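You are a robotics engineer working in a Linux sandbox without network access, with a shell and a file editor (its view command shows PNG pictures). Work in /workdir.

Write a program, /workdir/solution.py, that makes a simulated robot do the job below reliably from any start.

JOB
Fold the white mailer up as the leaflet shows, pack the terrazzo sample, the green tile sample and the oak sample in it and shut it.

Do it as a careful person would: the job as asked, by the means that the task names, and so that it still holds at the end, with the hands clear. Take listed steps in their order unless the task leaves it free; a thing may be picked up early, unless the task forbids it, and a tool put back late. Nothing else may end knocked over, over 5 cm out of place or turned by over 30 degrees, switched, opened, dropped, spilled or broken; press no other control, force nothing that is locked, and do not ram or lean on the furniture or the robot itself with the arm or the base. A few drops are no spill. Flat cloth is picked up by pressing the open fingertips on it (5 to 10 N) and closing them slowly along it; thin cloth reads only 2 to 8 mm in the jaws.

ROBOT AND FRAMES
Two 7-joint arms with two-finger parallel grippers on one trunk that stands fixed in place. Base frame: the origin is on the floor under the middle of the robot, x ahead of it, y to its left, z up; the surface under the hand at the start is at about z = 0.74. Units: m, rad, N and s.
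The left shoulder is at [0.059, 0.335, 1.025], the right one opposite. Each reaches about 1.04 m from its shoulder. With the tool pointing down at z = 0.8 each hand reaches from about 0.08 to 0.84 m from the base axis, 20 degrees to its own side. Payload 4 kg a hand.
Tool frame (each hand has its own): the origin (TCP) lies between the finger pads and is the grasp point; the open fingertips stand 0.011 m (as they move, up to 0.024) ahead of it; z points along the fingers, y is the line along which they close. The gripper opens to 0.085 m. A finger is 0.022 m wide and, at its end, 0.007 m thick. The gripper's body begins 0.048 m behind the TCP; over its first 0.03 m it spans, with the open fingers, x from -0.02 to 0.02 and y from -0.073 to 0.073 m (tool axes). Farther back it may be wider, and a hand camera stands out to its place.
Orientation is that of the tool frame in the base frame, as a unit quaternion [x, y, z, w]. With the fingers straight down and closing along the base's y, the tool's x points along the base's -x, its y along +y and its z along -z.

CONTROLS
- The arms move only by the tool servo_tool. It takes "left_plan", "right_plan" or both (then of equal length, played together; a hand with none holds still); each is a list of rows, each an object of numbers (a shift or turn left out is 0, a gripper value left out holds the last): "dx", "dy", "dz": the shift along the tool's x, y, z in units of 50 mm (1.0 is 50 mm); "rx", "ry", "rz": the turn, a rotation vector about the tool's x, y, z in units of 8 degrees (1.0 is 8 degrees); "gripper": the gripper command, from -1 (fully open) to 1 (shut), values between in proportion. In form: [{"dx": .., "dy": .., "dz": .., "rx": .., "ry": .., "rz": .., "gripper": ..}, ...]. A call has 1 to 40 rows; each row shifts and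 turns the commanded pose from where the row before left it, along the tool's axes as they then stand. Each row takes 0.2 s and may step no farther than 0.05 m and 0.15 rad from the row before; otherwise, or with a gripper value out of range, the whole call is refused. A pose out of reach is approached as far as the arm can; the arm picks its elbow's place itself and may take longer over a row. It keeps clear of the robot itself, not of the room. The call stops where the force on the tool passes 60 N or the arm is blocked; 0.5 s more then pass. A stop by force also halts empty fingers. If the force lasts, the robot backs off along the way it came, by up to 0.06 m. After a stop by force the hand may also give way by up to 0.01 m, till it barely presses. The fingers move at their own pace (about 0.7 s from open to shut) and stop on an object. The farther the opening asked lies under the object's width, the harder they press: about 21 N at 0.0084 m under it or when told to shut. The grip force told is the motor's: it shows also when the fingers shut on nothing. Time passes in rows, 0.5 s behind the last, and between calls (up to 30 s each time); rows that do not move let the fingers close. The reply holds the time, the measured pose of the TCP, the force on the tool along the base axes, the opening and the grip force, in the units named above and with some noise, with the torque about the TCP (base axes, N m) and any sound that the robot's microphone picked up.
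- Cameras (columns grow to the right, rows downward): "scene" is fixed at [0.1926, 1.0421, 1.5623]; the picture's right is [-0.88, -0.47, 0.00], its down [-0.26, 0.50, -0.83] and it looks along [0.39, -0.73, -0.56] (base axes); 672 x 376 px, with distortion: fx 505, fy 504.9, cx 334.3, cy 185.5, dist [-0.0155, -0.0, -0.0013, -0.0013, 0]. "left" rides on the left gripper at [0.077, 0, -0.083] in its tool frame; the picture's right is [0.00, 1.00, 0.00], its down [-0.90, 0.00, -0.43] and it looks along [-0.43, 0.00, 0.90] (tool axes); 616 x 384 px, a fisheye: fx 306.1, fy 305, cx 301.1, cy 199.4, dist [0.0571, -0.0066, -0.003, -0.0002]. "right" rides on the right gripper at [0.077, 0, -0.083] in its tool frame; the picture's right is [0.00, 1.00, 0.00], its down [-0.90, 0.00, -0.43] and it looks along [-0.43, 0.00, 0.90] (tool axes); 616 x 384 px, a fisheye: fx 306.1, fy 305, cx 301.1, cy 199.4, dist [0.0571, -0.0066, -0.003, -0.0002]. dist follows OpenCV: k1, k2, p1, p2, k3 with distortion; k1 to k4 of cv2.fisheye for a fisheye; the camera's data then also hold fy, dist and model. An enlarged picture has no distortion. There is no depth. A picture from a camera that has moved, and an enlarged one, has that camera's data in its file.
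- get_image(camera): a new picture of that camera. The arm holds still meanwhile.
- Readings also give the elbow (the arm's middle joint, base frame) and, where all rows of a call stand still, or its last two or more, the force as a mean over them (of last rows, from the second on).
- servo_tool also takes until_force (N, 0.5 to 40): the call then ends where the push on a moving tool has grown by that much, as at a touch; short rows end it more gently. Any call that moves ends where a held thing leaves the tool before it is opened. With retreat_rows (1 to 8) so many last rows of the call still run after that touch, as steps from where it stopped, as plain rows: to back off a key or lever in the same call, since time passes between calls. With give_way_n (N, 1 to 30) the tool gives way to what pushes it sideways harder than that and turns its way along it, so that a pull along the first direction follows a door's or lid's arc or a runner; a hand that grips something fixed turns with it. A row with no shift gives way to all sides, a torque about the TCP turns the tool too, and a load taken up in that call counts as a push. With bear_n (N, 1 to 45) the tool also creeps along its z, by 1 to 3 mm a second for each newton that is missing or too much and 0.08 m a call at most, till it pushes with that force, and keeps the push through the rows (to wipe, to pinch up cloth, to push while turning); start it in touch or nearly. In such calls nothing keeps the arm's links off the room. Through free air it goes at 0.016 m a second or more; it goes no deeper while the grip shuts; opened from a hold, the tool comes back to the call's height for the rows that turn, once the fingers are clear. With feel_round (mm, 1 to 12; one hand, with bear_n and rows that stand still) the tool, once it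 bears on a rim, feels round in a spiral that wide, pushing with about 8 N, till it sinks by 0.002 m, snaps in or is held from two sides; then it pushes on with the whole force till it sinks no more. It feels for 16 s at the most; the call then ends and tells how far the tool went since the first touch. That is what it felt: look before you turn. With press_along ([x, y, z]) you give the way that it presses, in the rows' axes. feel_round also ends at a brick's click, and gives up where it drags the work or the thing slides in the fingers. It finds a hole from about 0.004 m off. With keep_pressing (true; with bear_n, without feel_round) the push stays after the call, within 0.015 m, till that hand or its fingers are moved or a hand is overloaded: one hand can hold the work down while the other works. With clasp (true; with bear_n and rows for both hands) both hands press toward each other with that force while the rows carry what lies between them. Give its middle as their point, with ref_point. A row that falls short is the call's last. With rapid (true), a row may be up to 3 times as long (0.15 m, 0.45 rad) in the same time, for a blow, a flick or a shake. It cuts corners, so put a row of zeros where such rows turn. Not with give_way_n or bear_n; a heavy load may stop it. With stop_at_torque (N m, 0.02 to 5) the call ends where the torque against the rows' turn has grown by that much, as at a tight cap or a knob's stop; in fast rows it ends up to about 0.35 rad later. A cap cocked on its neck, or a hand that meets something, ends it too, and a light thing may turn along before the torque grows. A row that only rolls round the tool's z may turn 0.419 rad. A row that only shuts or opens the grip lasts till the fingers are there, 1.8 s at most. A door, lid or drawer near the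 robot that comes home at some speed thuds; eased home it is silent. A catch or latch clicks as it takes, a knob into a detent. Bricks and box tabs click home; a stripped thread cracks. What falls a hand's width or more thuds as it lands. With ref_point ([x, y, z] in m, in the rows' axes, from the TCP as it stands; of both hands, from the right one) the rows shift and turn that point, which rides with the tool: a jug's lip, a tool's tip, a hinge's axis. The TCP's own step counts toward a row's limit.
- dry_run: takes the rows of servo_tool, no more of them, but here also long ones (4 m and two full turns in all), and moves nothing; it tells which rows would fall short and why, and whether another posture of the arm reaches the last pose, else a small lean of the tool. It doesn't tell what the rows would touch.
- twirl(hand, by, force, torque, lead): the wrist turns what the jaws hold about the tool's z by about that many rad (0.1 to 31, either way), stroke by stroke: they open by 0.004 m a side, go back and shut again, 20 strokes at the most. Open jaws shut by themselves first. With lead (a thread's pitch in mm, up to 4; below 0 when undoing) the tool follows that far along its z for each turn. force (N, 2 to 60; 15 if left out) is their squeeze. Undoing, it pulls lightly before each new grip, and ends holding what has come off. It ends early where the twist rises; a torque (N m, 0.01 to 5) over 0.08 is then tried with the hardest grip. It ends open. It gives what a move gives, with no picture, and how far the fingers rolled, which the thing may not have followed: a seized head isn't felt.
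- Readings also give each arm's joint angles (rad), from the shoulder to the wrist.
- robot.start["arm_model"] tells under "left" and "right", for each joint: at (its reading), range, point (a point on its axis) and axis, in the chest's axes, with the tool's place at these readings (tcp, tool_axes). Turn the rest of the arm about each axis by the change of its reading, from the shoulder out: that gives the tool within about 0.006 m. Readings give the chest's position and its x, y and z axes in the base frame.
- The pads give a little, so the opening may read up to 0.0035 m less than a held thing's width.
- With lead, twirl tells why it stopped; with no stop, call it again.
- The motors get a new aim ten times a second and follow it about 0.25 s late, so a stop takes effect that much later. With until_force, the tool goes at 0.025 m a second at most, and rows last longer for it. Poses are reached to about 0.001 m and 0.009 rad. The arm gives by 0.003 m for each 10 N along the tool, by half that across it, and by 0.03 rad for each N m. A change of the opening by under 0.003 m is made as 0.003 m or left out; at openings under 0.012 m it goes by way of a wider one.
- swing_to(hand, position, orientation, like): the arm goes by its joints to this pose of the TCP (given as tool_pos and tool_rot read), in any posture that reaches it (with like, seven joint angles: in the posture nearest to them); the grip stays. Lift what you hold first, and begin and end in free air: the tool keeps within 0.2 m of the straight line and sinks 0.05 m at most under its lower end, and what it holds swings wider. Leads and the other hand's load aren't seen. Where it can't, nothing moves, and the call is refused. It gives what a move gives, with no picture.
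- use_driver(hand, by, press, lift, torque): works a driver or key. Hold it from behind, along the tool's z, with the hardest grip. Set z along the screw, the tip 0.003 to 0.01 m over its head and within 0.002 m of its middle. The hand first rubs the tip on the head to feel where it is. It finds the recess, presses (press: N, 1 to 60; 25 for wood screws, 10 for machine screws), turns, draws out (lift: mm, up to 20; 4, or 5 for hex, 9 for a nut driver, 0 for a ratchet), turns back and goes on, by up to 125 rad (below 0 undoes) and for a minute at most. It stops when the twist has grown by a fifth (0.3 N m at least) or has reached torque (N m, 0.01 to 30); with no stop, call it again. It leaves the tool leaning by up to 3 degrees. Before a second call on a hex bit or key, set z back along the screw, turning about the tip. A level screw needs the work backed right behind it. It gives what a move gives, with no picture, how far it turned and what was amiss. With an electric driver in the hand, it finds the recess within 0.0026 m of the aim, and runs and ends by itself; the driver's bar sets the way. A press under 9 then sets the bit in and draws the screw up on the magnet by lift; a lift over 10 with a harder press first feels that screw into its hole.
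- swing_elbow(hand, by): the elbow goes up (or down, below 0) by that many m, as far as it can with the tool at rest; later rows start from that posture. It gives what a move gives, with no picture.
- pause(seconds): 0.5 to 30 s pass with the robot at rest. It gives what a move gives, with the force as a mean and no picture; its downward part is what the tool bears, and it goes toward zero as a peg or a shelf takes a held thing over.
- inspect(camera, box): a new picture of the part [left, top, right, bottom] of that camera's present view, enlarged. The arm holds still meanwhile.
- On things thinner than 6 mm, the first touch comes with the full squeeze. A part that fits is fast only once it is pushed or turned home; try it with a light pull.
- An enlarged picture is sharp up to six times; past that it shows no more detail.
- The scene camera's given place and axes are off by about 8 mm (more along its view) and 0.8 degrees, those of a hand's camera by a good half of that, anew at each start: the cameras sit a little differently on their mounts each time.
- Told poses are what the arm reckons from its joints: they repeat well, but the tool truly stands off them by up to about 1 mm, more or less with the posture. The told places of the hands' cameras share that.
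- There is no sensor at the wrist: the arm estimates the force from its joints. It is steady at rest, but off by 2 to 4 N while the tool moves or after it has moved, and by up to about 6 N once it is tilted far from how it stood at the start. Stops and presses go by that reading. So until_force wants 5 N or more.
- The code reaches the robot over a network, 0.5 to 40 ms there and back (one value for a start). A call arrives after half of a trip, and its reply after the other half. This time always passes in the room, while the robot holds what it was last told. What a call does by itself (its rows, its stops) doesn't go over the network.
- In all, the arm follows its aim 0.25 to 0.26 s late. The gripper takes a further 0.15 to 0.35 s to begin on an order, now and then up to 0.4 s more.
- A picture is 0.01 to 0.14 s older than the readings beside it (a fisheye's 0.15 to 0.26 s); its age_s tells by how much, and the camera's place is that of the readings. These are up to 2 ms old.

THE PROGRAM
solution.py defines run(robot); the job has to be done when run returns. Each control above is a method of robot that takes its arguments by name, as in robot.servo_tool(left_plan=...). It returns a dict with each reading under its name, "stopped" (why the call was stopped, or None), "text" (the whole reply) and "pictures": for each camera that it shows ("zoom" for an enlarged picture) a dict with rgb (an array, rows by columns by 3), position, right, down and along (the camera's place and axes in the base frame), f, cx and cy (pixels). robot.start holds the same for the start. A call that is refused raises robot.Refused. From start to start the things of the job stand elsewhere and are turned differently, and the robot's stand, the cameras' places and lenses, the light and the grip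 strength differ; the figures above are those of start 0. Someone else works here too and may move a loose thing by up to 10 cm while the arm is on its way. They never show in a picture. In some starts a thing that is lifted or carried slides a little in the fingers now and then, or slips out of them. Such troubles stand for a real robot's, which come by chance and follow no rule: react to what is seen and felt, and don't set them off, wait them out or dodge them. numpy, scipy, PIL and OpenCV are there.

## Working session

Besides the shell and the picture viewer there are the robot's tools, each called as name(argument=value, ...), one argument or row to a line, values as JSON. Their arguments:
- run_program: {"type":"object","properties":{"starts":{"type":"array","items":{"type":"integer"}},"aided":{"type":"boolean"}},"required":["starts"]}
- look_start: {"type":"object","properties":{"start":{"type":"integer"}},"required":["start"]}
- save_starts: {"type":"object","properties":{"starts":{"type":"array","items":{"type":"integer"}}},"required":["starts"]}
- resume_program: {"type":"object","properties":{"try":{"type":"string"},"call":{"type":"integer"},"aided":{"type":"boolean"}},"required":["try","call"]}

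Start 0 reads:
time_s: 0.0
left_tool_pos: [0.4966, 0.2216, 0.9766]
left_tool_rot: [0.0, 1.0, 0.0, 0.001]
left_wrist_force: [0.0, 0.0, 0.0]
left_torque: [0.0, 0.0, 0.0]
left_opening: 0.0852
left_grip_force: 0.1
left_joint angles: [-0.202, 0.48, -0.668, 1.576, 0.312, 1.194, 2.615]
left_elbow: [0.246, 0.375, 1.3999]
right_tool_pos: [0.5037, -0.2043, 1.0387]
right_tool_rot: [0.001, 1.0, 0.001, 0.0]
right_wrist_force: [0.0, 0.0, 0.0]
right_torque: [0.0, 0.0, 0.0]
right_opening: 0.0852
right_grip_force: 0.0
right_joint angles: [-0.264, 0.515, -0.89, 1.393, 0.396, 1.417, 2.52]
right_elbow: [0.254, -0.3911, 1.3931]
chest position: [0.0001, -0.0002, 1.0249]
chest axes: [[1.0, -0.0004, 0.0], [0.0004, 1.0, 0.0], [0.0, 0.0, 1.0]]
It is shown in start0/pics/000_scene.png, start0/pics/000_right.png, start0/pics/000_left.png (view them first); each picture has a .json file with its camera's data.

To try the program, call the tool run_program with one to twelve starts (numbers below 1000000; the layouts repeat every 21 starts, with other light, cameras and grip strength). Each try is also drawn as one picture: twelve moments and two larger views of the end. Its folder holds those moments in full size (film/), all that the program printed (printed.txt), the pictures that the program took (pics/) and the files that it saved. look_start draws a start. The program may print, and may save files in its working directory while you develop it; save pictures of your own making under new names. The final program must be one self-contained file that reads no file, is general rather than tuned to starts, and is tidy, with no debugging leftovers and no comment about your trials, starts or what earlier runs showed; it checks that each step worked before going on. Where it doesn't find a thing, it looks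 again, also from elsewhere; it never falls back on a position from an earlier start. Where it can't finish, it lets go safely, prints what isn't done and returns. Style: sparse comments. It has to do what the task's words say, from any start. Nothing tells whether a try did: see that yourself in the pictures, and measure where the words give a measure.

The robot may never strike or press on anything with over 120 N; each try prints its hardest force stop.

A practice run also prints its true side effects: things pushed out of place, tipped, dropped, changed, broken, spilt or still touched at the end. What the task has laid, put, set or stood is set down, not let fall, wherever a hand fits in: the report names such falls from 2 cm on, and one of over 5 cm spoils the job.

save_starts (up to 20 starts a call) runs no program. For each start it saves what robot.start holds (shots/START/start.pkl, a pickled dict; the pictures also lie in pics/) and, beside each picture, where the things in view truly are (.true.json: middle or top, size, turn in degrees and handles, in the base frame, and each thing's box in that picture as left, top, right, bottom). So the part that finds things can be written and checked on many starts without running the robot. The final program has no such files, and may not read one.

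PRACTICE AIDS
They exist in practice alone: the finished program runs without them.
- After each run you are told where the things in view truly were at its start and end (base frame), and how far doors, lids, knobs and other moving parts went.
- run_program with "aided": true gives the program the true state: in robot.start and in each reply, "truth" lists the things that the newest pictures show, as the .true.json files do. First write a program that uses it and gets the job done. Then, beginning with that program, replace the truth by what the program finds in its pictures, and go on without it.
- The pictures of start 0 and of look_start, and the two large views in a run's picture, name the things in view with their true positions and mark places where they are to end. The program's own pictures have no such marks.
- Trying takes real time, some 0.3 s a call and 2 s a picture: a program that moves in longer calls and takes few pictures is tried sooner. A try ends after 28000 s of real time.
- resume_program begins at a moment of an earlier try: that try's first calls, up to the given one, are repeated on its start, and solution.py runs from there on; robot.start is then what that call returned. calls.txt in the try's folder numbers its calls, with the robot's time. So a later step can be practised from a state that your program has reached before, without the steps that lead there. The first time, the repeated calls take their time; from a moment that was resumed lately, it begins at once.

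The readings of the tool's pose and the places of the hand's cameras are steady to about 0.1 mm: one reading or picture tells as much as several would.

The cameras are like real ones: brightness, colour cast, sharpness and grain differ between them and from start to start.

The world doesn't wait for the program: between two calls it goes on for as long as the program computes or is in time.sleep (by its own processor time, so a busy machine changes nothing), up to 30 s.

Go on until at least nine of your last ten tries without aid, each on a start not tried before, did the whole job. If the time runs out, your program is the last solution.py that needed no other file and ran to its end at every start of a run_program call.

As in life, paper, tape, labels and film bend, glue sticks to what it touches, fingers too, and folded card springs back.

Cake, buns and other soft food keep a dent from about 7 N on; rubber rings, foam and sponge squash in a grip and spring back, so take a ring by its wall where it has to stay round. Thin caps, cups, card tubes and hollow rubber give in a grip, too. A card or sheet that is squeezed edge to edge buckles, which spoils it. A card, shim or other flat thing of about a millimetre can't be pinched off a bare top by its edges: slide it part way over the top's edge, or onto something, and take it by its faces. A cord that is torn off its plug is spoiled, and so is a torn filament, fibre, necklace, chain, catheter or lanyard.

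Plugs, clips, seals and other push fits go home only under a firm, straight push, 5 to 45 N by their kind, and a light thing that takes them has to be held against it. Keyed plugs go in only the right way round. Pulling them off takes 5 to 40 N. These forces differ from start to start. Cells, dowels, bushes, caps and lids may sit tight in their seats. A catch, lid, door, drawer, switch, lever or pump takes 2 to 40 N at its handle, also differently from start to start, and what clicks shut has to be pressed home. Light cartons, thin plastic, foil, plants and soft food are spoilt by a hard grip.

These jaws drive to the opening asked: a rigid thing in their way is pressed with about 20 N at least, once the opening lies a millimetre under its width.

```bash
cd /workdir; ls -laR . | head -50; cat start0/pics/*.json; nproc; free -g; python3 -c "import cv2, scipy, numpy; print(cv2.__version__, scipy.__version__, numpy.__version__)"
```

```text
.:
total 16
drwxr-xr-x  4 agent agent 4096 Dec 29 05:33 .
drwxr-xr-x 22 root  root  4096 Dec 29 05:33 ..
drwxr-xr-x  2 agent agent 4096 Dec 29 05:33 pics
drwxr-xr-x  3 agent agent 4096 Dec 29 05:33 start0

./pics:
total 8
drwxr-xr-x 2 agent agent 4096 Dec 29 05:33 .
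drwxr-xr-x 4 agent agent 4096 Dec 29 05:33 ..

./start0:
total 12
drwxr-xr-x 3 agent agent 4096 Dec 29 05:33 .
drwxr-xr-x 4 agent agent 4096 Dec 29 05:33 ..
drwxr-xr-x 2 agent agent 4096 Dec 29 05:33 pics

./start0/pics:
total 1128
drwxr-xr-x 2 agent agent   4096 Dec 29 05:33 .
drwxr-xr-x 3 agent agent   4096 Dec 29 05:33 ..
-rw-r--r-- 1 agent agent    272 Jan  1  1970 000_left.json
-rw-r--r-- 1 agent agent 338817 Jan  1  1970 000_left.png
-rw-r--r-- 1 agent agent    273 Jan  1  1970 000_right.json
-rw-r--r-- 1 agent agent 373712 Jan  1  1970 000_right.png
-rw-r--r-- 1 agent agent    275 Jan  1  1970 000_scene.json
-rw-r--r-- 1 agent agent 415424 Jan  1  1970 000_scene.png
{"position": [0.4204, 0.2212, 1.0593], "right": [-0.0011, 1.0, -0.0011], "down": [0.902, 0.0015, 0.4317], "along": [0.4317, -0.0006, -0.902], "f": 306.1, "cx": 301.1, "cy": 199.4, "fy": 305.0, "dist": [0.0571, -0.0066, -0.003, -0.0002], "model": "fisheye", "age_s": 0.208}{"position": [0.4272, -0.204, 1.1219], "right": [-0.0001, 1.0, 0.0009], "down": [0.9022, -0.0003, 0.4313], "along": [0.4313, 0.0008, -0.9022], "f": 306.1, "cx": 301.1, "cy": 199.4, "fy": 305.0, "dist": [0.0571, -0.0066, -0.003, -0.0002], "model": "fisheye", "age_s": 0.221}{"position": [0.1926, 1.0421, 1.5623], "right": [-0.884, -0.4675, 0.0], "down": [-0.264, 0.4991, -0.8253], "along": [0.3859, -0.7296, -0.5646], "f": 505.0, "cx": 334.3, "cy": 185.5, "fy": 504.9, "dist": [-0.0155, -0.0, -0.0013, -0.0013, 0], "model": "radial", "age_s": 0.104}2
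               total        used        free      shared  buff/cache   available
Mem:               3           0           3           0           0           3
Swap:              0           0           0
4.12.0 1.16.1 2.3.5
```

View /workdir/start0/pics/000_scene.png

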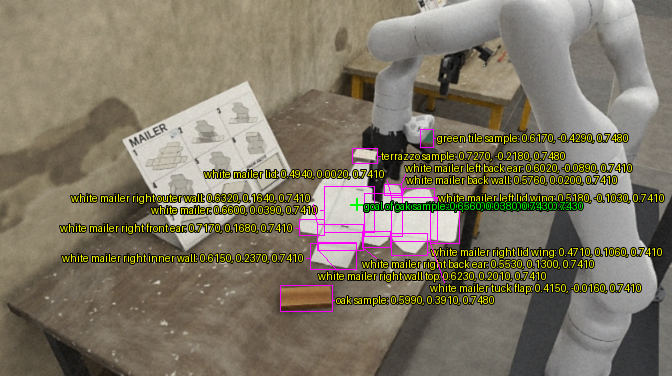

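View /workdir/start0/pics/000_right.png

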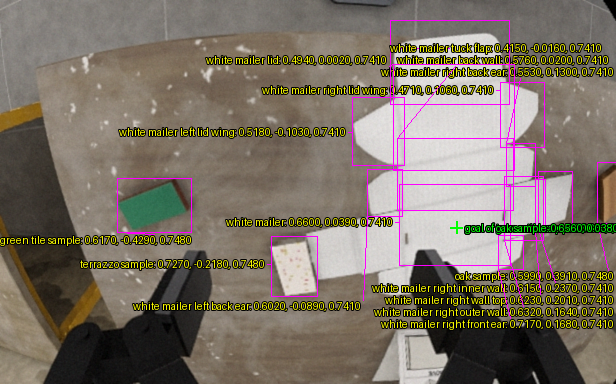

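View /workdir/start0/pics/000_left.png

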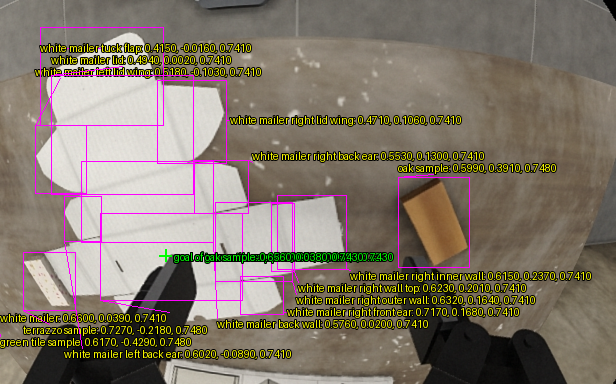

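save_starts(
  starts=[0,1,2,3,4,5,6,7,8,9,10,11,12,13,14,15,16,17,18,19],
)

```text
shots/0: start.pkl, pics/000_scene.true.json, pics/000_right.true.json, pics/000_left.true.json
shots/1: start.pkl, pics/000_scene.true.json, pics/000_right.true.json, pics/000_left.true.json
shots/2: start.pkl, pics/000_scene.true.json, pics/000_right.true.json, pics/000_left.true.json
shots/3: start.pkl, pics/000_scene.true.json, pics/000_right.true.json, pics/000_left.true.json
shots/4: start.pkl, pics/000_scene.true.json, pics/000_right.true.json, pics/000_left.true.json
shots/5: start.pkl, pics/000_scene.true.json, pics/000_right.true.json, pics/000_left.true.json
shots/6: start.pkl, pics/000_scene.true.json, pics/000_right.true.json, pics/000_left.true.json
shots/7: start.pkl, pics/000_scene.true.json, pics/000_right.true.json, pics/000_left.true.json
shots/8: start.pkl, pics/000_scene.true.json, pics/000_right.true.json, pics/000_left.true.json
shots/9: start.pkl, pics/000_scene.true.json, pics/000_right.true.json, pics/000_left.true.json
shots/10: start.pkl, pics/000_scene.true.json, pics/000_right.true.json, pics/000_left.true.json
shots/11: start.pkl, pics/000_scene.true.json, pics/000_right.true.json, pics/000_left.true.json
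shots/12: start.pkl, pics/000_scene.true.json, pics/000_right.true.json, pics/000_left.true.json
shots/13: start.pkl, pics/000_scene.true.json, pics/000_right.true.json, pics/000_left.true.json
shots/14: start.pkl, pics/000_scene.true.json, pics/000_right.true.json, pics/000_left.true.json
shots/15: start.pkl, pics/000_scene.true.json, pics/000_right.true.json, pics/000_left.true.json
shots/16: start.pkl, pics/000_scene.true.json, pics/000_right.true.json, pics/000_left.true.json
shots/17: start.pkl, pics/000_scene.true.json, pics/000_right.true.json, pics/000_left.true.json
shots/18: start.pkl, pics/000_scene.true.json, pics/000_right.true.json, pics/000_left.true.json
shots/19: start.pkl, pics/000_scene.true.json, pics/000_right.true.json, pics/000_left.true.json
```

```bash
cd /workdir; ls shots/0 shots/0/pics; cat shots/0/pics/000_left.true.json | python3 -m json.tool --compact; echo; cat shots/0/pics/000_right.true.json; python3 -c "
import pickle
s=pickle.load(open('shots/0/start.pkl','rb'))
for k,v in s.items():
    if k=='pictures':
        for c,p in v.items(): print(c,{kk:(vv if kk!='rgb' else vv.shape) for kk,vv in p.items()})
    else: print(k,':',v)
"
```

```text
shots/0:
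pics
start.pkl

shots/0/pics:
000_left.json
000_left.png
000_left.true.json
000_right.json
000_right.png
000_right.true.json
000_scene.json
000_scene.png
000_scene.true.json
{"time_s":0.0,"things":[{"name":"white mailer","centre":[0.66,0.039,0.741],"size":[0.186,0.103,0.003],"yaw":103.0,"tilt":0,"foot_top_z":[0.74,0.743],"box":[100,213,242,300]},{"name":"terrazzo sample","centre":[0.727,-0.218,0.748],"size":[0.1,0.052,0.016],"yaw":-169.0,"tilt":0,"foot_top_z":[0.74,0.756],"box":[23,252,75,310]},{"name":"white mailer inside","top":[0.656,0.038,0.743],"size":[0.142,0.076],"yaw":103.0},{"name":"green tile sample","centre":[0.617,-0.429,0.748],"size":[0.105,0.05,0.016],"yaw":108.0,"tilt":0,"foot_top_z":[0.74,0.756],"box":[-53,202,-18,244]},{"name":"oak sample","centre":[0.599,0.391,0.748],"size":[0.11,0.052,0.016],"yaw":33.0,"tilt":0,"foot_top_z":[0.74,0.756],"box":[398,177,469,267]},{"name":"white mailer right back ear","centre":[0.553,0.13,0.741],"handles":[[0.553,0.148,0.741]],"moves":"turns","axis":[0.98,0.22,0.0],"pivot":[0.555,0.108,0.741],"now":0.0,"shut_open":[90.0,0.0],"box":[194,160,248,213]},{"name":"white mailer right lid wing","centre":[0.471,0.106,0.741],"handles":[[0.456,0.13,0.741]],"moves":"turns","axis":[0.98,0.22,0.0],"pivot":[0.477,0.082,0.741],"now":0.0,"shut_open":[90.0,0.0],"box":[157,80,226,163]},{"name":"white mailer right inner wall","centre":[0.615,0.237,0.741],"handles":[[0.609,0.263,0.741]],"moves":"turns","axis":[0.98,0.22,0.0],"pivot":[0.623,0.204,0.741],"now":-0.0,"shut_open":[90.0,0.0],"box":[277,195,346,269]},{"name":"white mailer right wall top","centre":[0.623,0.201,0.741],"moves":"turns","axis":[0.98,0.22,0.0],"pivot":[0.624,0.197,0.741],"now":-0.0,"shut_open":[90.0,0.0],"box":[271,203,294,271]},{"name":"white mailer right outer wall","centre":[0.632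,0.164,0.741],"moves":"turns","axis":[0.98,0.22,0.0],"pivot":[0.639,0.13,0.741],"now":-0.0,"shut_open":[90.0,0.0],"box":[215,202,292,281]},{"name":"white mailer left lid wing","centre":[0.518,-0.103,0.741],"handles":[[0.515,-0.131,0.741]],"moves":"turns","axis":[-0.98,-0.22,0.0],"pivot":[0.513,-0.078,0.741],"now":0.0,"shut_open":[90.0,0.0],"box":[35,125,86,193]},{"name":"white mailer back wall","centre":[0.576,0.02,0.741],"moves":"turns","axis":[-0.22,0.98,0.0],"pivot":[0.61,0.028,0.741],"now":-0.0,"shut_open":[90.0,0.0],"box":[81,161,213,242]},{"name":"white mailer lid","centre":[0.494,0.002,0.741],"moves":"turns","axis":[-0.22,0.98,0.0],"pivot":[0.542,0.013,0.741],"now":-0.0,"shut_open":[90.0,0.0],"box":[51,75,193,194]},{"name":"white mailer right front ear","centre":[0.717,0.168,0.741],"handles":[[0.71,0.183,0.741]],"moves":"turns","axis":[0.98,0.22,0.0],"pivot":[0.725,0.146,0.741],"now":-0.0,"shut_open":[90.0,0.0],"box":[240,276,283,314]},{"name":"white mailer left back ear","centre":[0.602,-0.089,0.741],"handles":[[0.61,-0.105,0.741]],"moves":"turns","axis":[-0.98,-0.22,0.0],"pivot":[0.595,-0.068,0.741],"now":0.0,"shut_open":[90.0,0.0],"box":[64,196,101,241]},{"name":"white mailer tuck flap","centre":[0.415,-0.016,0.741],"handles":[[0.392,-0.021,0.741]],"moves":"turns","axis":[-0.22,0.98,0.0],"pivot":[0.445,-0.009,0.741],"now":-0.0,"shut_open":[90.0,0.0],"box":[40,27,163,125]}]}

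{"time_s": 0.0, "things": [{"name": "white mailer", "centre": [0.66, 0.039, 0.741], "size": [0.186, 0.103, 0.003], "yaw": 103.0, "tilt": 0, "foot_top_z": [0.74, 0.743], "box": [399, 184, 510, 265]}, {"name": "terrazzo sample", "centre": [0.727, -0.218, 0.748], "size": [0.1, 0.052, 0.016], "yaw": -169.0, "tilt": 0, "foot_top_z": [0.74, 0.756], "box": [271, 236, 317, 296]}, {"name": "white mailer inside", "top": [0.656, 0.038, 0.743], "size": [0.142, 0.076], "yaw": 103.0}, {"name": "green tile sample", "centre": [0.617, -0.429, 0.748], "size": [0.105, 0.05, 0.016], "yaw": 108.0, "tilt": 0, "foot_top_z": [0.74, 0.756], "box": [117, 178, 191, 232]}, {"name": "oak sample", "centre": [0.599, 0.391, 0.748], "size": [0.11, 0.052, 0.016], "yaw": 33.0, "tilt": 0, "foot_top_z": [0.74, 0.756], "box": [597, 162, 620, 223]}, {"name": "white mailer right back ear", "centre": [0.553, 0.13, 0.741], "handles": [[0.553, 0.148, 0.741]], "moves": "turns", "axis": [0.98, 0.22, 0.0], "pivot": [0.555, 0.108, 0.741], "now": 0.0, "shut_open": [90.0, 0.0], "box": [506, 143, 535, 186]}, {"name": "white mailer right lid wing", "centre": [0.471, 0.106, 0.741], "handles": [[0.456, 0.13, 0.741]], "moves": "turns", "axis": [0.98, 0.22, 0.0], "pivot": [0.477, 0.082, 0.741], "now": 0.0, "shut_open": [90.0, 0.0], "box": [500, 82, 544, 147]}, {"name": "white mailer right inner wall", "centre": [0.615, 0.237, 0.741], "handles": [[0.609, 0.263, 0.741]], "moves": "turns", "axis": [0.98, 0.22, 0.0], "pivot": [0.623, 0.204, 0.741], "now": -0.0, "shut_open": [90.0, 0.0], "box": [538, 171, 572, 229]}, {"name": "white mailer right wall top", "centre": [0.623, 0.201, 0.741], "moves": "turns", "axis": [0.98, 0.22, 0.0], "pivot": [0.624, 0.197, 0.741], "now": -0.0, "shut_open": [90.0, 0.0], "box": [535, 179, 545, 230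]}, {"name": "white mailer right outer wall", "centre": [0.632, 0.164, 0.741], "moves": "turns", "axis": [0.98, 0.22, 0.0], "pivot": [0.639, 0.13, 0.741], "now": -0.0, "shut_open": [90.0, 0.0], "box": [504, 176, 543, 240]}, {"name": "white mailer left lid wing", "centre": [0.518, -0.103, 0.741], "handles": [[0.515, -0.131, 0.741]], "moves": "turns", "axis": [-0.98, -0.22, 0.0], "pivot": [0.513, -0.078, 0.741], "now": 0.0, "shut_open": [90.0, 0.0], "box": [352, 97, 404, 165]}, {"name": "white mailer back wall", "centre": [0.576, 0.02, 0.741], "moves": "turns", "axis": [-0.22, 0.98, 0.0], "pivot": [0.61, 0.028, 0.741], "now": -0.0, "shut_open": [90.0, 0.0], "box": [397, 138, 513, 210]}, {"name": "white mailer lid", "centre": [0.494, 0.002, 0.741], "moves": "turns", "axis": [-0.22, 0.98, 0.0], "pivot": [0.542, 0.013, 0.741], "now": -0.0, "shut_open": [90.0, 0.0], "box": [393, 64, 514, 170]}, {"name": "white mailer right front ear", "centre": [0.717, 0.168, 0.741], "handles": [[0.71, 0.183, 0.741]], "moves": "turns", "axis": [0.98, 0.22, 0.0], "pivot": [0.725, 0.146, 0.741], "now": -0.0, "shut_open": [90.0, 0.0], "box": [498, 235, 523, 269]}, {"name": "white mailer left back ear", "centre": [0.602, -0.089, 0.741], "handles": [[0.61, -0.105, 0.741]], "moves": "turns", "axis": [-0.98, -0.22, 0.0], "pivot": [0.595, -0.068, 0.741], "now": 0.0, "shut_open": [90.0, 0.0], "box": [367, 169, 402, 216]}, {"name": "white mailer tuck flap", "centre": [0.415, -0.016, 0.741], "handles": [[0.392, -0.021, 0.741]], "moves": "turns", "axis": [-0.22, 0.98, 0.0], "pivot": [0.445, -0.009, 0.741], "now": -0.0, "shut_open": [90.0, 0.0], "box": [390, 20, 509, 104]}]}stopped : None
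text : time_s: 0.0
left_tool_pos: [0.4966, 0.2216, 0.9766]
left_tool_rot: [0.0, 1.0, 0.0, 0.001]
left_wrist_force: [0.0, 0.0, 0.0]
left_torque: [0.0, 0.0, 0.0]
left_opening: 0.0852
left_grip_force: 0.1
left_joint angles: [-0.202, 0.48, -0.668, 1.576, 0.312, 1.194, 2.615]
left_elbow: [0.246, 0.375, 1.3999]
right_tool_pos: [0.5037, -0.2043, 1.0387]
right_tool_rot: [0.001, 1.0, 0.001, 0.0]
right_wrist_force: [0.0, 0.0, 0.0]
right_torque: [0.0, 0.0, 0.0]
right_opening: 0.0852
right_grip_force: 0.0
right_joint angles: [-0.264, 0.515, -0.89, 1.393, 0.396, 1.417, 2.52]
right_elbow: [0.254, -0.3911, 1.3931]
chest position: [0.0001, -0.0002, 1.0249]
chest axes: [[1.0, -0.0004, 0.0], [0.0004, 1.0, 0.0], [0.0, 0.0, 1.0]]
time_s : 0.0
left_tool_pos : [0.4966, 0.2216, 0.9766]
left_tool_rot : [0.0, 1.0, 0.0, 0.001]
left_wrist_force : [0.0, 0.0, 0.0]
left_torque : [0.0, 0.0, 0.0]
left_opening : 0.0852
left_grip_force : 0.1
left_joint angles : [-0.202, 0.48, -0.668, 1.576, 0.312, 1.194, 2.615]
left_elbow : [0.246, 0.375, 1.3999]
right_tool_pos : [0.5037, -0.2043, 1.0387]
right_tool_rot : [0.001, 1.0, 0.001, 0.0]
right_wrist_force : [0.0, 0.0, 0.0]
right_torque : [0.0, 0.0, 0.0]
right_opening : 0.0852
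right_grip_force : 0.0
right_joint angles : [-0.264, 0.515, -0.89, 1.393, 0.396, 1.417, 2.52]
right_elbow : [0.254, -0.3911, 1.3931]
chest position : [0.0001, -0.0002, 1.0249]
chest axes : [[1.0, -0.0004, 0.0], [0.0004, 1.0, 0.0], [0.0, 0.0, 1.0]]
scene {'position': array([0.1926, 1.0421, 1.5623]), 'right': array([-0.884 , -0.4675,  0.    ]), 'down': array([-0.264 ,  0.4991, -0.8253]), 'along': array([ 0.3859, -0.7296, -0.5646]), 'f': 505.0, 'cx': 334.3, 'cy': 185.5, 'fy': 504.9, 'dist': array([-0.0155, -0.    , -0.0013, -0.0013,  0.    ]), 'model': 'radial', 'age_s': 0.104, 'rgb': (376, 672, 3)}
right {'position': array([ 0.4272, -0.204 ,  1.1219]), 'right': array([-1.e-04,  1.e+00,  9.e-04]), 'down': array([ 9.022e-01, -3.000e-04,  4.313e-01]), 'along': array([ 4.313e-01,  8.000e-04, -9.022e-01]), 'f': 306.1, 'cx': 301.1, 'cy': 199.4, 'fy': 305.0, 'dist': array([ 0.0571, -0.0066, -0.003 , -0.0002]), 'model': 'fisheye', 'age_s': 0.221, 'rgb': (384, 616, 3)}
left {'position': array([0.4204, 0.2212, 1.0593]), 'right': array([-0.0011,  1.    , -0.0011]), 'down': array([0.902 , 0.0015, 0.4317]), 'along': array([ 4.317e-01, -6.000e-04, -9.020e-01]), 'f': 306.1, 'cx': 301.1, 'cy': 199.4, 'fy': 305.0, 'dist': array([ 0.0571, -0.0066, -0.003 , -0.0002]), 'model': 'fisheye', 'age_s': 0.208, 'rgb': (384, 616, 3)}
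arm_model : {'left': {'at': [-0.20193, 0.48066, -0.66794, 1.57551, 0.31294, 1.19328, 2.61485], 'range': [[-3.05433, 3.05433], [-2.19911, 2.19911], [-3.05433, 3.05433], [0.03491, 2.53073], [-3.05433, 3.05433], [-2.04204, 2.04204], [-3.05433, 3.05433]], 'point': [[0.06, 0.33, -0.1284], [0.0589, 0.3353, 0.0], [0.153, 0.361, 0.1865], [0.2458, 0.3749, 0.3749], [0.411, 0.2719, 0.3002], [0.4961, 0.2222, 0.2613], [0.4962, 0.2219, 0.0938]], 'axis': [[0.0, 0.0, -1.0], [-0.2006, 0.9797, 0.0], [0.453, 0.0928, 0.8867], [0.3805, 0.8793, -0.2864], [0.804, -0.4676, -0.3673], [0.5027, 0.8645, -0.0001], [0.0011, -0.0008, -1.0]], 'slides': [False, False, False, False, False, False, False], 'tcp': [0.4963, 0.2218, -0.0482], 'tool_axes': [[-1.0, -0.0001, -0.0011], [-0.0001, 1.0, -0.0008], [0.0011, -0.0008, -1.0]]}, 'right': {'at': [-0.26407, 0.51505, -0.88994, 1.39295, 0.39706, 1.41773, 2.52043], 'range': [[-3.05433, 3.05433], [-2.19911, 2.19911], [-3.05433, 3.05433], [0.03491, 2.53073], [-3.05433, 3.05433], [-2.04204, 2.04204], [-3.05433, 3.05433]], 'point': [[0.06, -0.33, -0.1284], [0.0586, -0.3352, 0.0], [0.157, -0.3684, 0.1831], [0.2539, -0.3904, 0.3686], [0.4184, -0.2656, 0.3395], [0.5035, -0.2046, 0.3235], [0.5035, -0.2043, 0.156]], 'axis': [[0.0, 0.0, 1.0], [0.261, 0.9653, 0.0], [-0.4755, 0.1286, -0.8703], [-0.4885, 0.7842, 0.3828], [-0.8042, -0.5748, 0.1513], [-0.5814, 0.8136, 0.0006], [-0.0007, -0.0012, 1.0]], 'slides': [False, False, False, False, False, False, False], 'tcp': [0.5036, -0.2041, 0.014], 'tool_axes': [[-1.0, 0.0007, -0.0007], [0.0007, 1.0, 0.0012], [0.0007, 0.0012, -1.0]]}}
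```

save_starts(
  starts=[20],
)

```text
shots/20: start.pkl, pics/000_scene.true.json, pics/000_right.true.json, pics/000_left.true.json
```

```bash
cd /workdir; mkdir -p tmp; cat > tmp/mont.py <<'E'
import cv2, numpy as np, pickle
for cam in ['scene','left','right']:
    for part,(a,b) in enumerate([(0,12),(12,21)]):
        ims=[]
        for i in range(a,b):
            im=cv2.imread(f'shots/{i}/pics/000_{cam}.png'); cv2.putText(im,str(i),(5,25),0,0.9,(0,0,255),2); ims.append(im)
        while len(ims)%3: ims.append(ims[0]*0)
        cv2.imwrite(f'tmp/m_{cam}{part}.png',np.vstack([np.hstack(ims[i:i+3]) for i in range(0,len(ims),3)]))
E
python3 tmp/mont.py
python3 - <<'E'
import json
for i in range(21):
    d={}
    for c in ['scene','left','right']:
        for t in json.load(open(f'/workdir/shots/{i}/pics/000_{c}.true.json'))['things']: d[t['name']]=t
    print(i, end=' ')
    for n,t in d.items():
        if 'size' in t: print('|',n,t.get('centre',t.get('top')),t['size'],t['yaw'],end=' ')
    print(len(d))
E
```

```text
0 | white mailer [0.66, 0.039, 0.741] [0.186, 0.103, 0.003] 103.0 | terrazzo sample [0.727, -0.218, 0.748] [0.1, 0.052, 0.016] -169.0 | white mailer inside [0.656, 0.038, 0.743] [0.142, 0.076] 103.0 | green tile sample [0.617, -0.429, 0.748] [0.105, 0.05, 0.016] 108.0 | oak sample [0.599, 0.391, 0.748] [0.11, 0.052, 0.016] 33.0 16
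1 | white mailer [0.689, -0.111, 0.741] [0.186, 0.103, 0.003] 106.0 | terrazzo sample [0.622, -0.355, 0.748] [0.1, 0.052, 0.016] 89.0 | white mailer inside [0.685, -0.112, 0.743] [0.142, 0.076] 106.0 | green tile sample [0.822, -0.39, 0.748] [0.105, 0.05, 0.016] 72.0 | oak sample [0.826, 0.3, 0.748] [0.11, 0.052, 0.016] -129.0 16
2 | white mailer [0.597, -0.017, 0.741] [0.186, 0.103, 0.003] -96.0 | terrazzo sample [0.745, -0.25, 0.748] [0.1, 0.052, 0.016] -16.0 | white mailer inside [0.601, -0.018, 0.743] [0.142, 0.076] -96.0 | green tile sample [0.643, -0.361, 0.748] [0.105, 0.05, 0.016] -31.0 | oak sample [0.689, 0.275, 0.748] [0.11, 0.052, 0.016] 137.0 16
3 | white mailer [0.577, 0.04, 0.741] [0.186, 0.103, 0.003] -116.0 | terrazzo sample [0.769, -0.22, 0.748] [0.1, 0.052, 0.016] 0.0 | white mailer inside [0.58, 0.039, 0.743] [0.142, 0.076] -116.0 | green tile sample [0.825, -0.393, 0.748] [0.105, 0.05, 0.016] 148.0 | oak sample [0.848, 0.221, 0.748] [0.11, 0.052, 0.016] 109.0 16
4 | white mailer [0.568, 0.154, 0.741] [0.186, 0.103, 0.003] -108.0 | terrazzo sample [0.637, -0.215, 0.748] [0.1, 0.052, 0.016] -153.0 | white mailer inside [0.571, 0.152, 0.743] [0.142, 0.076] -108.0 | green tile sample [0.672, -0.343, 0.748] [0.105, 0.05, 0.016] -124.0 | oak sample [0.576, 0.436, 0.748] [0.11, 0.052, 0.016] 44.0 16
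5 | white mailer [0.577, -0.106, 0.741] [0.186, 0.103, 0.003] 36.0 | terrazzo sample [0.767, -0.209, 0.748] [0.1, 0.052, 0.016] -9.0 | white mailer inside [0.575, -0.103, 0.743] [0.142, 0.076] 36.0 | green tile sample [0.689, -0.357, 0.748] [0.105, 0.05, 0.016] -161.0 | oak sample [0.596, 0.331, 0.748] [0.11, 0.052, 0.016] 129.0 16
6 | white mailer [0.603, 0.078, 0.741] [0.186, 0.103, 0.003] -86.0 | terrazzo sample [0.732, -0.317, 0.748] [0.1, 0.052, 0.016] 46.0 | white mailer inside [0.607, 0.079, 0.743] [0.142, 0.076] -86.0 | green tile sample [0.491, -0.307, 0.748] [0.105, 0.05, 0.016] 61.0 | oak sample [0.738, 0.282, 0.748] [0.11, 0.052, 0.016] -71.0 16
7 | white mailer [0.566, -0.042, 0.741] [0.186, 0.103, 0.003] -110.0 | terrazzo sample [0.477, -0.421, 0.748] [0.1, 0.052, 0.016] 93.0 | white mailer inside [0.57, -0.043, 0.743] [0.142, 0.076] -110.0 | green tile sample [0.7, -0.388, 0.748] [0.105, 0.05, 0.016] -164.0 | oak sample [0.86, 0.109, 0.748] [0.11, 0.052, 0.016] -140.0 16
8 | white mailer [0.545, 0.001, 0.741] [0.186, 0.103, 0.003] -82.0 | terrazzo sample [0.824, -0.17, 0.748] [0.1, 0.052, 0.016] 51.0 | white mailer inside [0.549, 0.001, 0.743] [0.142, 0.076] -82.0 | green tile sample [0.622, -0.301, 0.748] [0.105, 0.05, 0.016] 170.0 | oak sample [0.793, 0.312, 0.748] [0.11, 0.052, 0.016] 171.0 16
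9 | white mailer [0.548, 0.025, 0.741] [0.186, 0.103, 0.003] -80.0 | terrazzo sample [0.817, -0.083, 0.748] [0.1, 0.052, 0.016] -52.0 | white mailer inside [0.552, 0.026, 0.743] [0.142, 0.076] -80.0 | green tile sample [0.689, -0.208, 0.748] [0.105, 0.05, 0.016] 152.0 | oak sample [0.757, 0.349, 0.748] [0.11, 0.052, 0.016] 42.0 16
10 | white mailer [0.532, -0.08, 0.741] [0.186, 0.103, 0.003] -79.0 | terrazzo sample [0.89, -0.21, 0.748] [0.1, 0.052, 0.016] -113.0 | white mailer inside [0.536, -0.08, 0.743] [0.142, 0.076] -79.0 | green tile sample [0.891, -0.328, 0.748] [0.105, 0.05, 0.016] -16.0 | oak sample [0.563, 0.313, 0.748] [0.11, 0.052, 0.016] -173.0 16
11 | white mailer [0.596, 0.031, 0.741] [0.186, 0.103, 0.003] -70.0 | terrazzo sample [0.762, -0.148, 0.748] [0.1, 0.052, 0.016] -70.0 | white mailer inside [0.6, 0.033, 0.743] [0.142, 0.076] -70.0 | green tile sample [0.596, -0.286, 0.748] [0.105, 0.05, 0.016] -138.0 | oak sample [0.706, 0.435, 0.748] [0.11, 0.052, 0.016] -46.0 16
12 | white mailer [0.55, -0.085, 0.741] [0.186, 0.103, 0.003] -114.0 | terrazzo sample [0.724, -0.338, 0.748] [0.1, 0.052, 0.016] 150.0 | white mailer inside [0.553, -0.087, 0.743] [0.142, 0.076] -114.0 | green tile sample [0.762, -0.489, 0.748] [0.105, 0.05, 0.016] 96.0 | oak sample [0.692, 0.194, 0.748] [0.11, 0.052, 0.016] -74.0 16
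13 | white mailer [0.574, -0.021, 0.741] [0.186, 0.103, 0.003] -77.0 | terrazzo sample [0.774, -0.183, 0.748] [0.1, 0.052, 0.016] 19.0 | white mailer inside [0.577, -0.02, 0.743] [0.142, 0.076] -77.0 | green tile sample [0.598, -0.324, 0.748] [0.105, 0.05, 0.016] -81.0 | oak sample [0.712, 0.258, 0.748] [0.11, 0.052, 0.016] 155.0 16
14 | white mailer [0.576, -0.024, 0.741] [0.186, 0.103, 0.003] -87.0 | terrazzo sample [0.73, -0.466, 0.748] [0.1, 0.052, 0.016] -155.0 | white mailer inside [0.58, -0.024, 0.743] [0.142, 0.076] -87.0 | green tile sample [0.785, -0.243, 0.748] [0.105, 0.05, 0.016] -121.0 | oak sample [0.867, 0.277, 0.748] [0.11, 0.052, 0.016] -56.0 16
15 | white mailer [0.589, -0.058, 0.741] [0.186, 0.103, 0.003] -86.0 | terrazzo sample [0.727, -0.3, 0.748] [0.1, 0.052, 0.016] 0.0 | white mailer inside [0.593, -0.058, 0.743] [0.142, 0.076] -86.0 | green tile sample [0.643, -0.443, 0.748] [0.105, 0.05, 0.016] 20.0 | oak sample [0.72, 0.284, 0.748] [0.11, 0.052, 0.016] 125.0 16
16 | white mailer [0.577, -0.092, 0.741] [0.186, 0.103, 0.003] -64.0 | terrazzo sample [0.842, -0.259, 0.748] [0.1, 0.052, 0.016] 172.0 | white mailer inside [0.58, -0.09, 0.743] [0.142, 0.076] -64.0 | green tile sample [0.686, -0.385, 0.748] [0.105, 0.05, 0.016] -25.0 | oak sample [0.692, 0.175, 0.748] [0.11, 0.052, 0.016] 147.0 16
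17 | white mailer [0.572, 0.117, 0.741] [0.186, 0.103, 0.003] -163.0 | terrazzo sample [0.756, -0.201, 0.748] [0.1, 0.052, 0.016] 123.0 | white mailer inside [0.573, 0.114, 0.743] [0.142, 0.076] -163.0 | green tile sample [0.75, -0.349, 0.748] [0.105, 0.05, 0.016] 41.0 | oak sample [0.603, 0.417, 0.748] [0.11, 0.052, 0.016] 113.0 16
18 | white mailer [0.558, -0.177, 0.741] [0.186, 0.103, 0.003] -99.0 | terrazzo sample [0.632, -0.394, 0.748] [0.1, 0.052, 0.016] -86.0 | white mailer inside [0.562, -0.178, 0.743] [0.142, 0.076] -99.0 | green tile sample [0.802, -0.42, 0.748] [0.105, 0.05, 0.016] 72.0 | oak sample [0.747, 0.196, 0.748] [0.11, 0.052, 0.016] -57.0 16
19 | white mailer [0.571, 0.101, 0.741] [0.186, 0.103, 0.003] -123.0 | terrazzo sample [0.824, -0.232, 0.748] [0.1, 0.052, 0.016] -70.0 | white mailer inside [0.574, 0.099, 0.743] [0.142, 0.076] -123.0 | green tile sample [0.621, -0.255, 0.748] [0.105, 0.05, 0.016] -88.0 | oak sample [0.591, 0.39, 0.748] [0.11, 0.052, 0.016] 69.0 16
20 | white mailer [0.664, -0.043, 0.741] [0.186, 0.103, 0.003] 131.0 | terrazzo sample [0.818, -0.313, 0.748] [0.1, 0.052, 0.016] -52.0 | white mailer inside [0.661, -0.045, 0.743] [0.142, 0.076] 131.0 | green tile sample [0.578, -0.337, 0.748] [0.105, 0.05, 0.016] 14.0 | oak sample [0.751, 0.207, 0.748] [0.11, 0.052, 0.016] 122.0 16
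```

View /workdir/tmp/m_scene0.png

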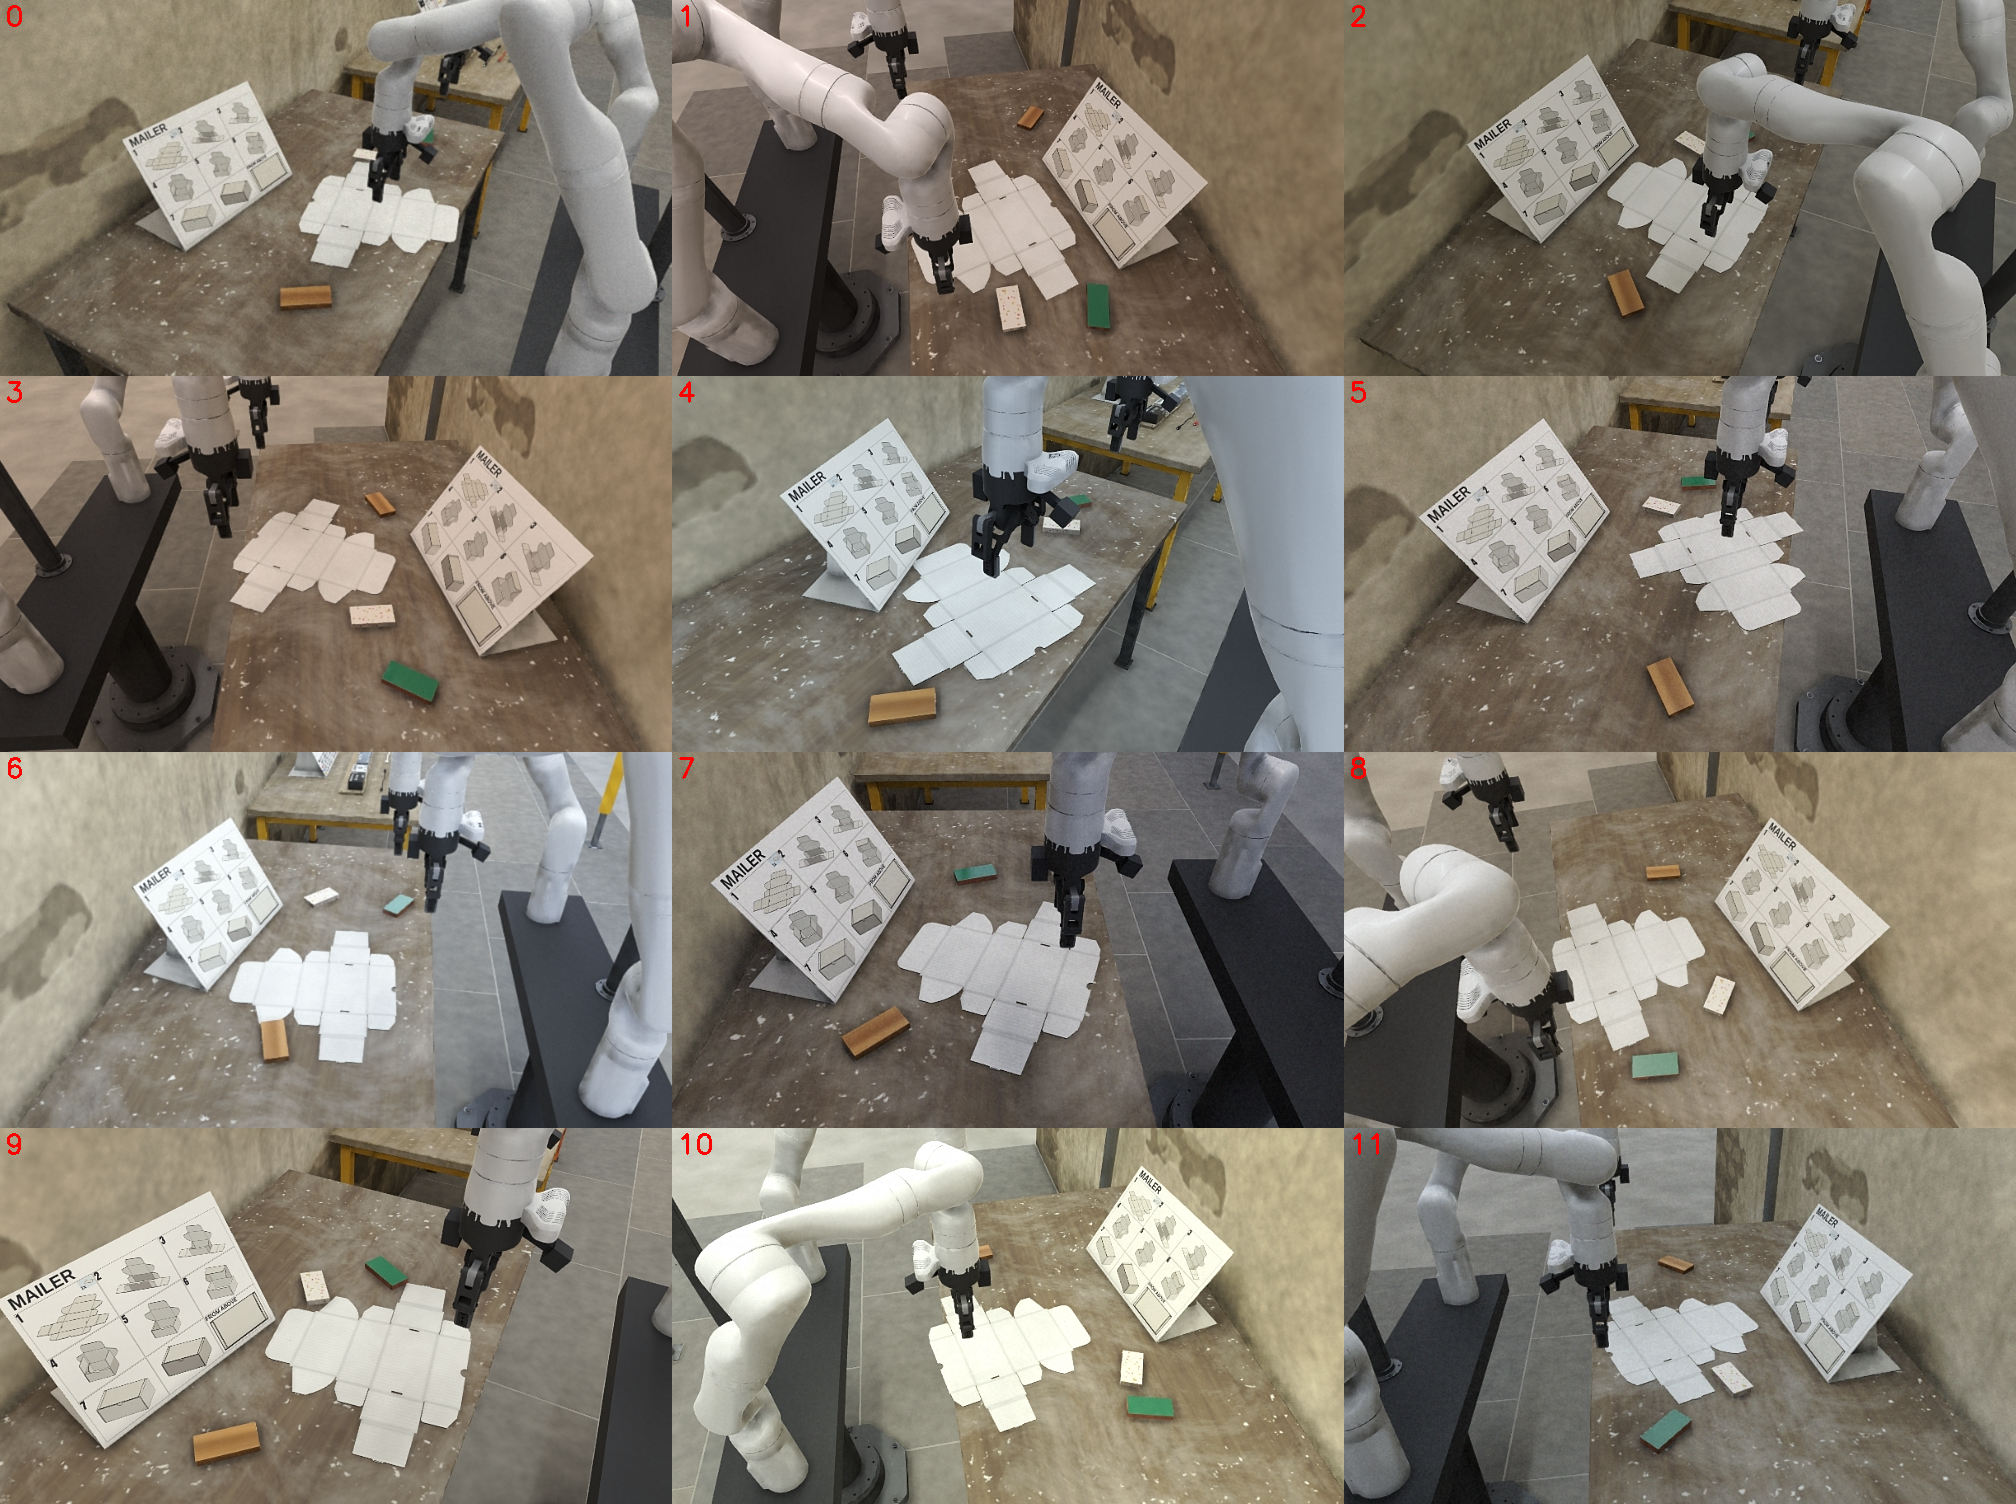

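View /workdir/tmp/m_scene1.png

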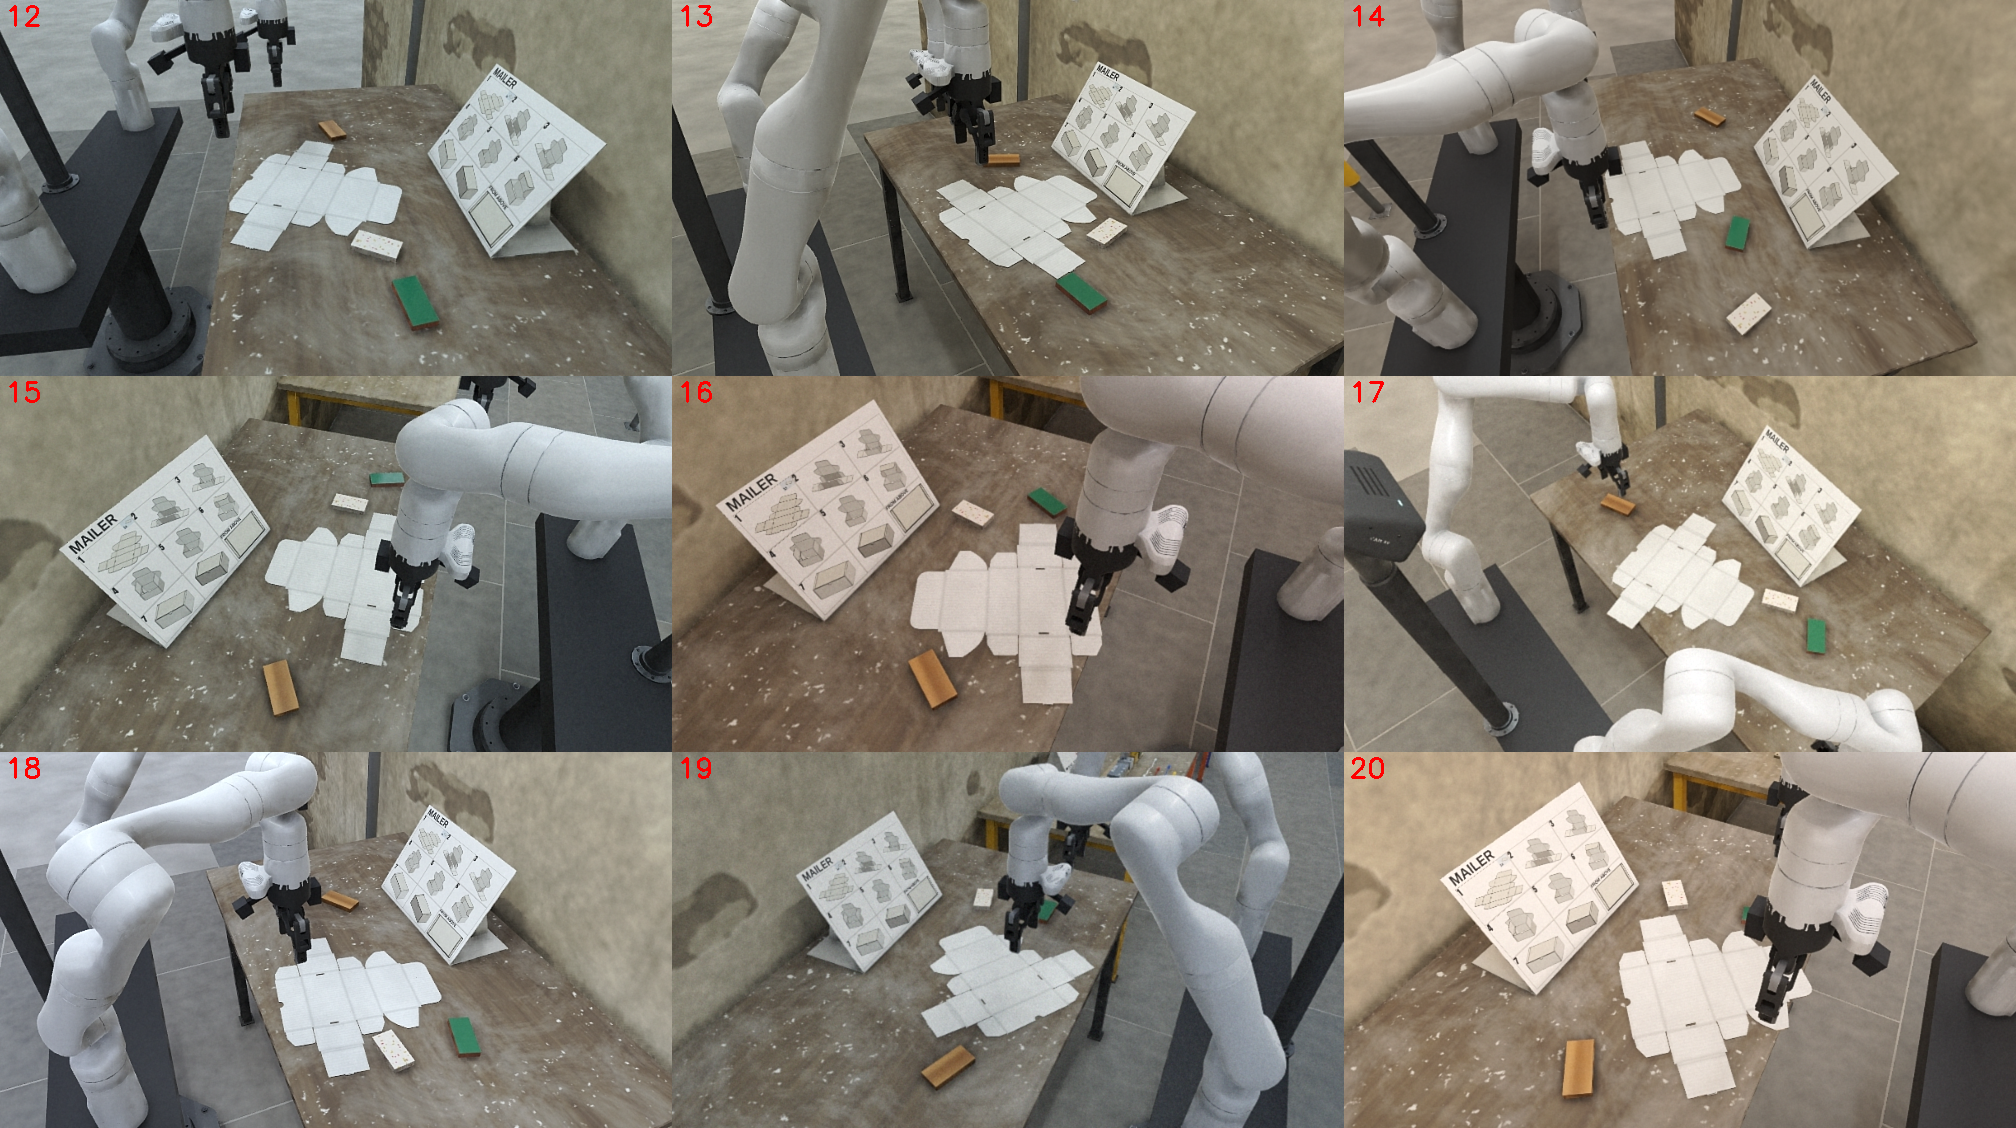

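```bash
cd /workdir; cat > solution.py <<'E'
import numpy as np
def run(robot):
    for b in ([0,60,280,320],[0,130,140,240],[90,90,230,200],[140,60,280,170],[30,200,170,310],[110,150,280,280],[260,150,480,345], [330,220,480,345],[260,150,380,280]):
        r=robot.inspect(camera='scene',box=b)
        print(r['text'][:200], r['pictures']['zoom']['rgb'].shape)
E
```

```text
(no output)
```

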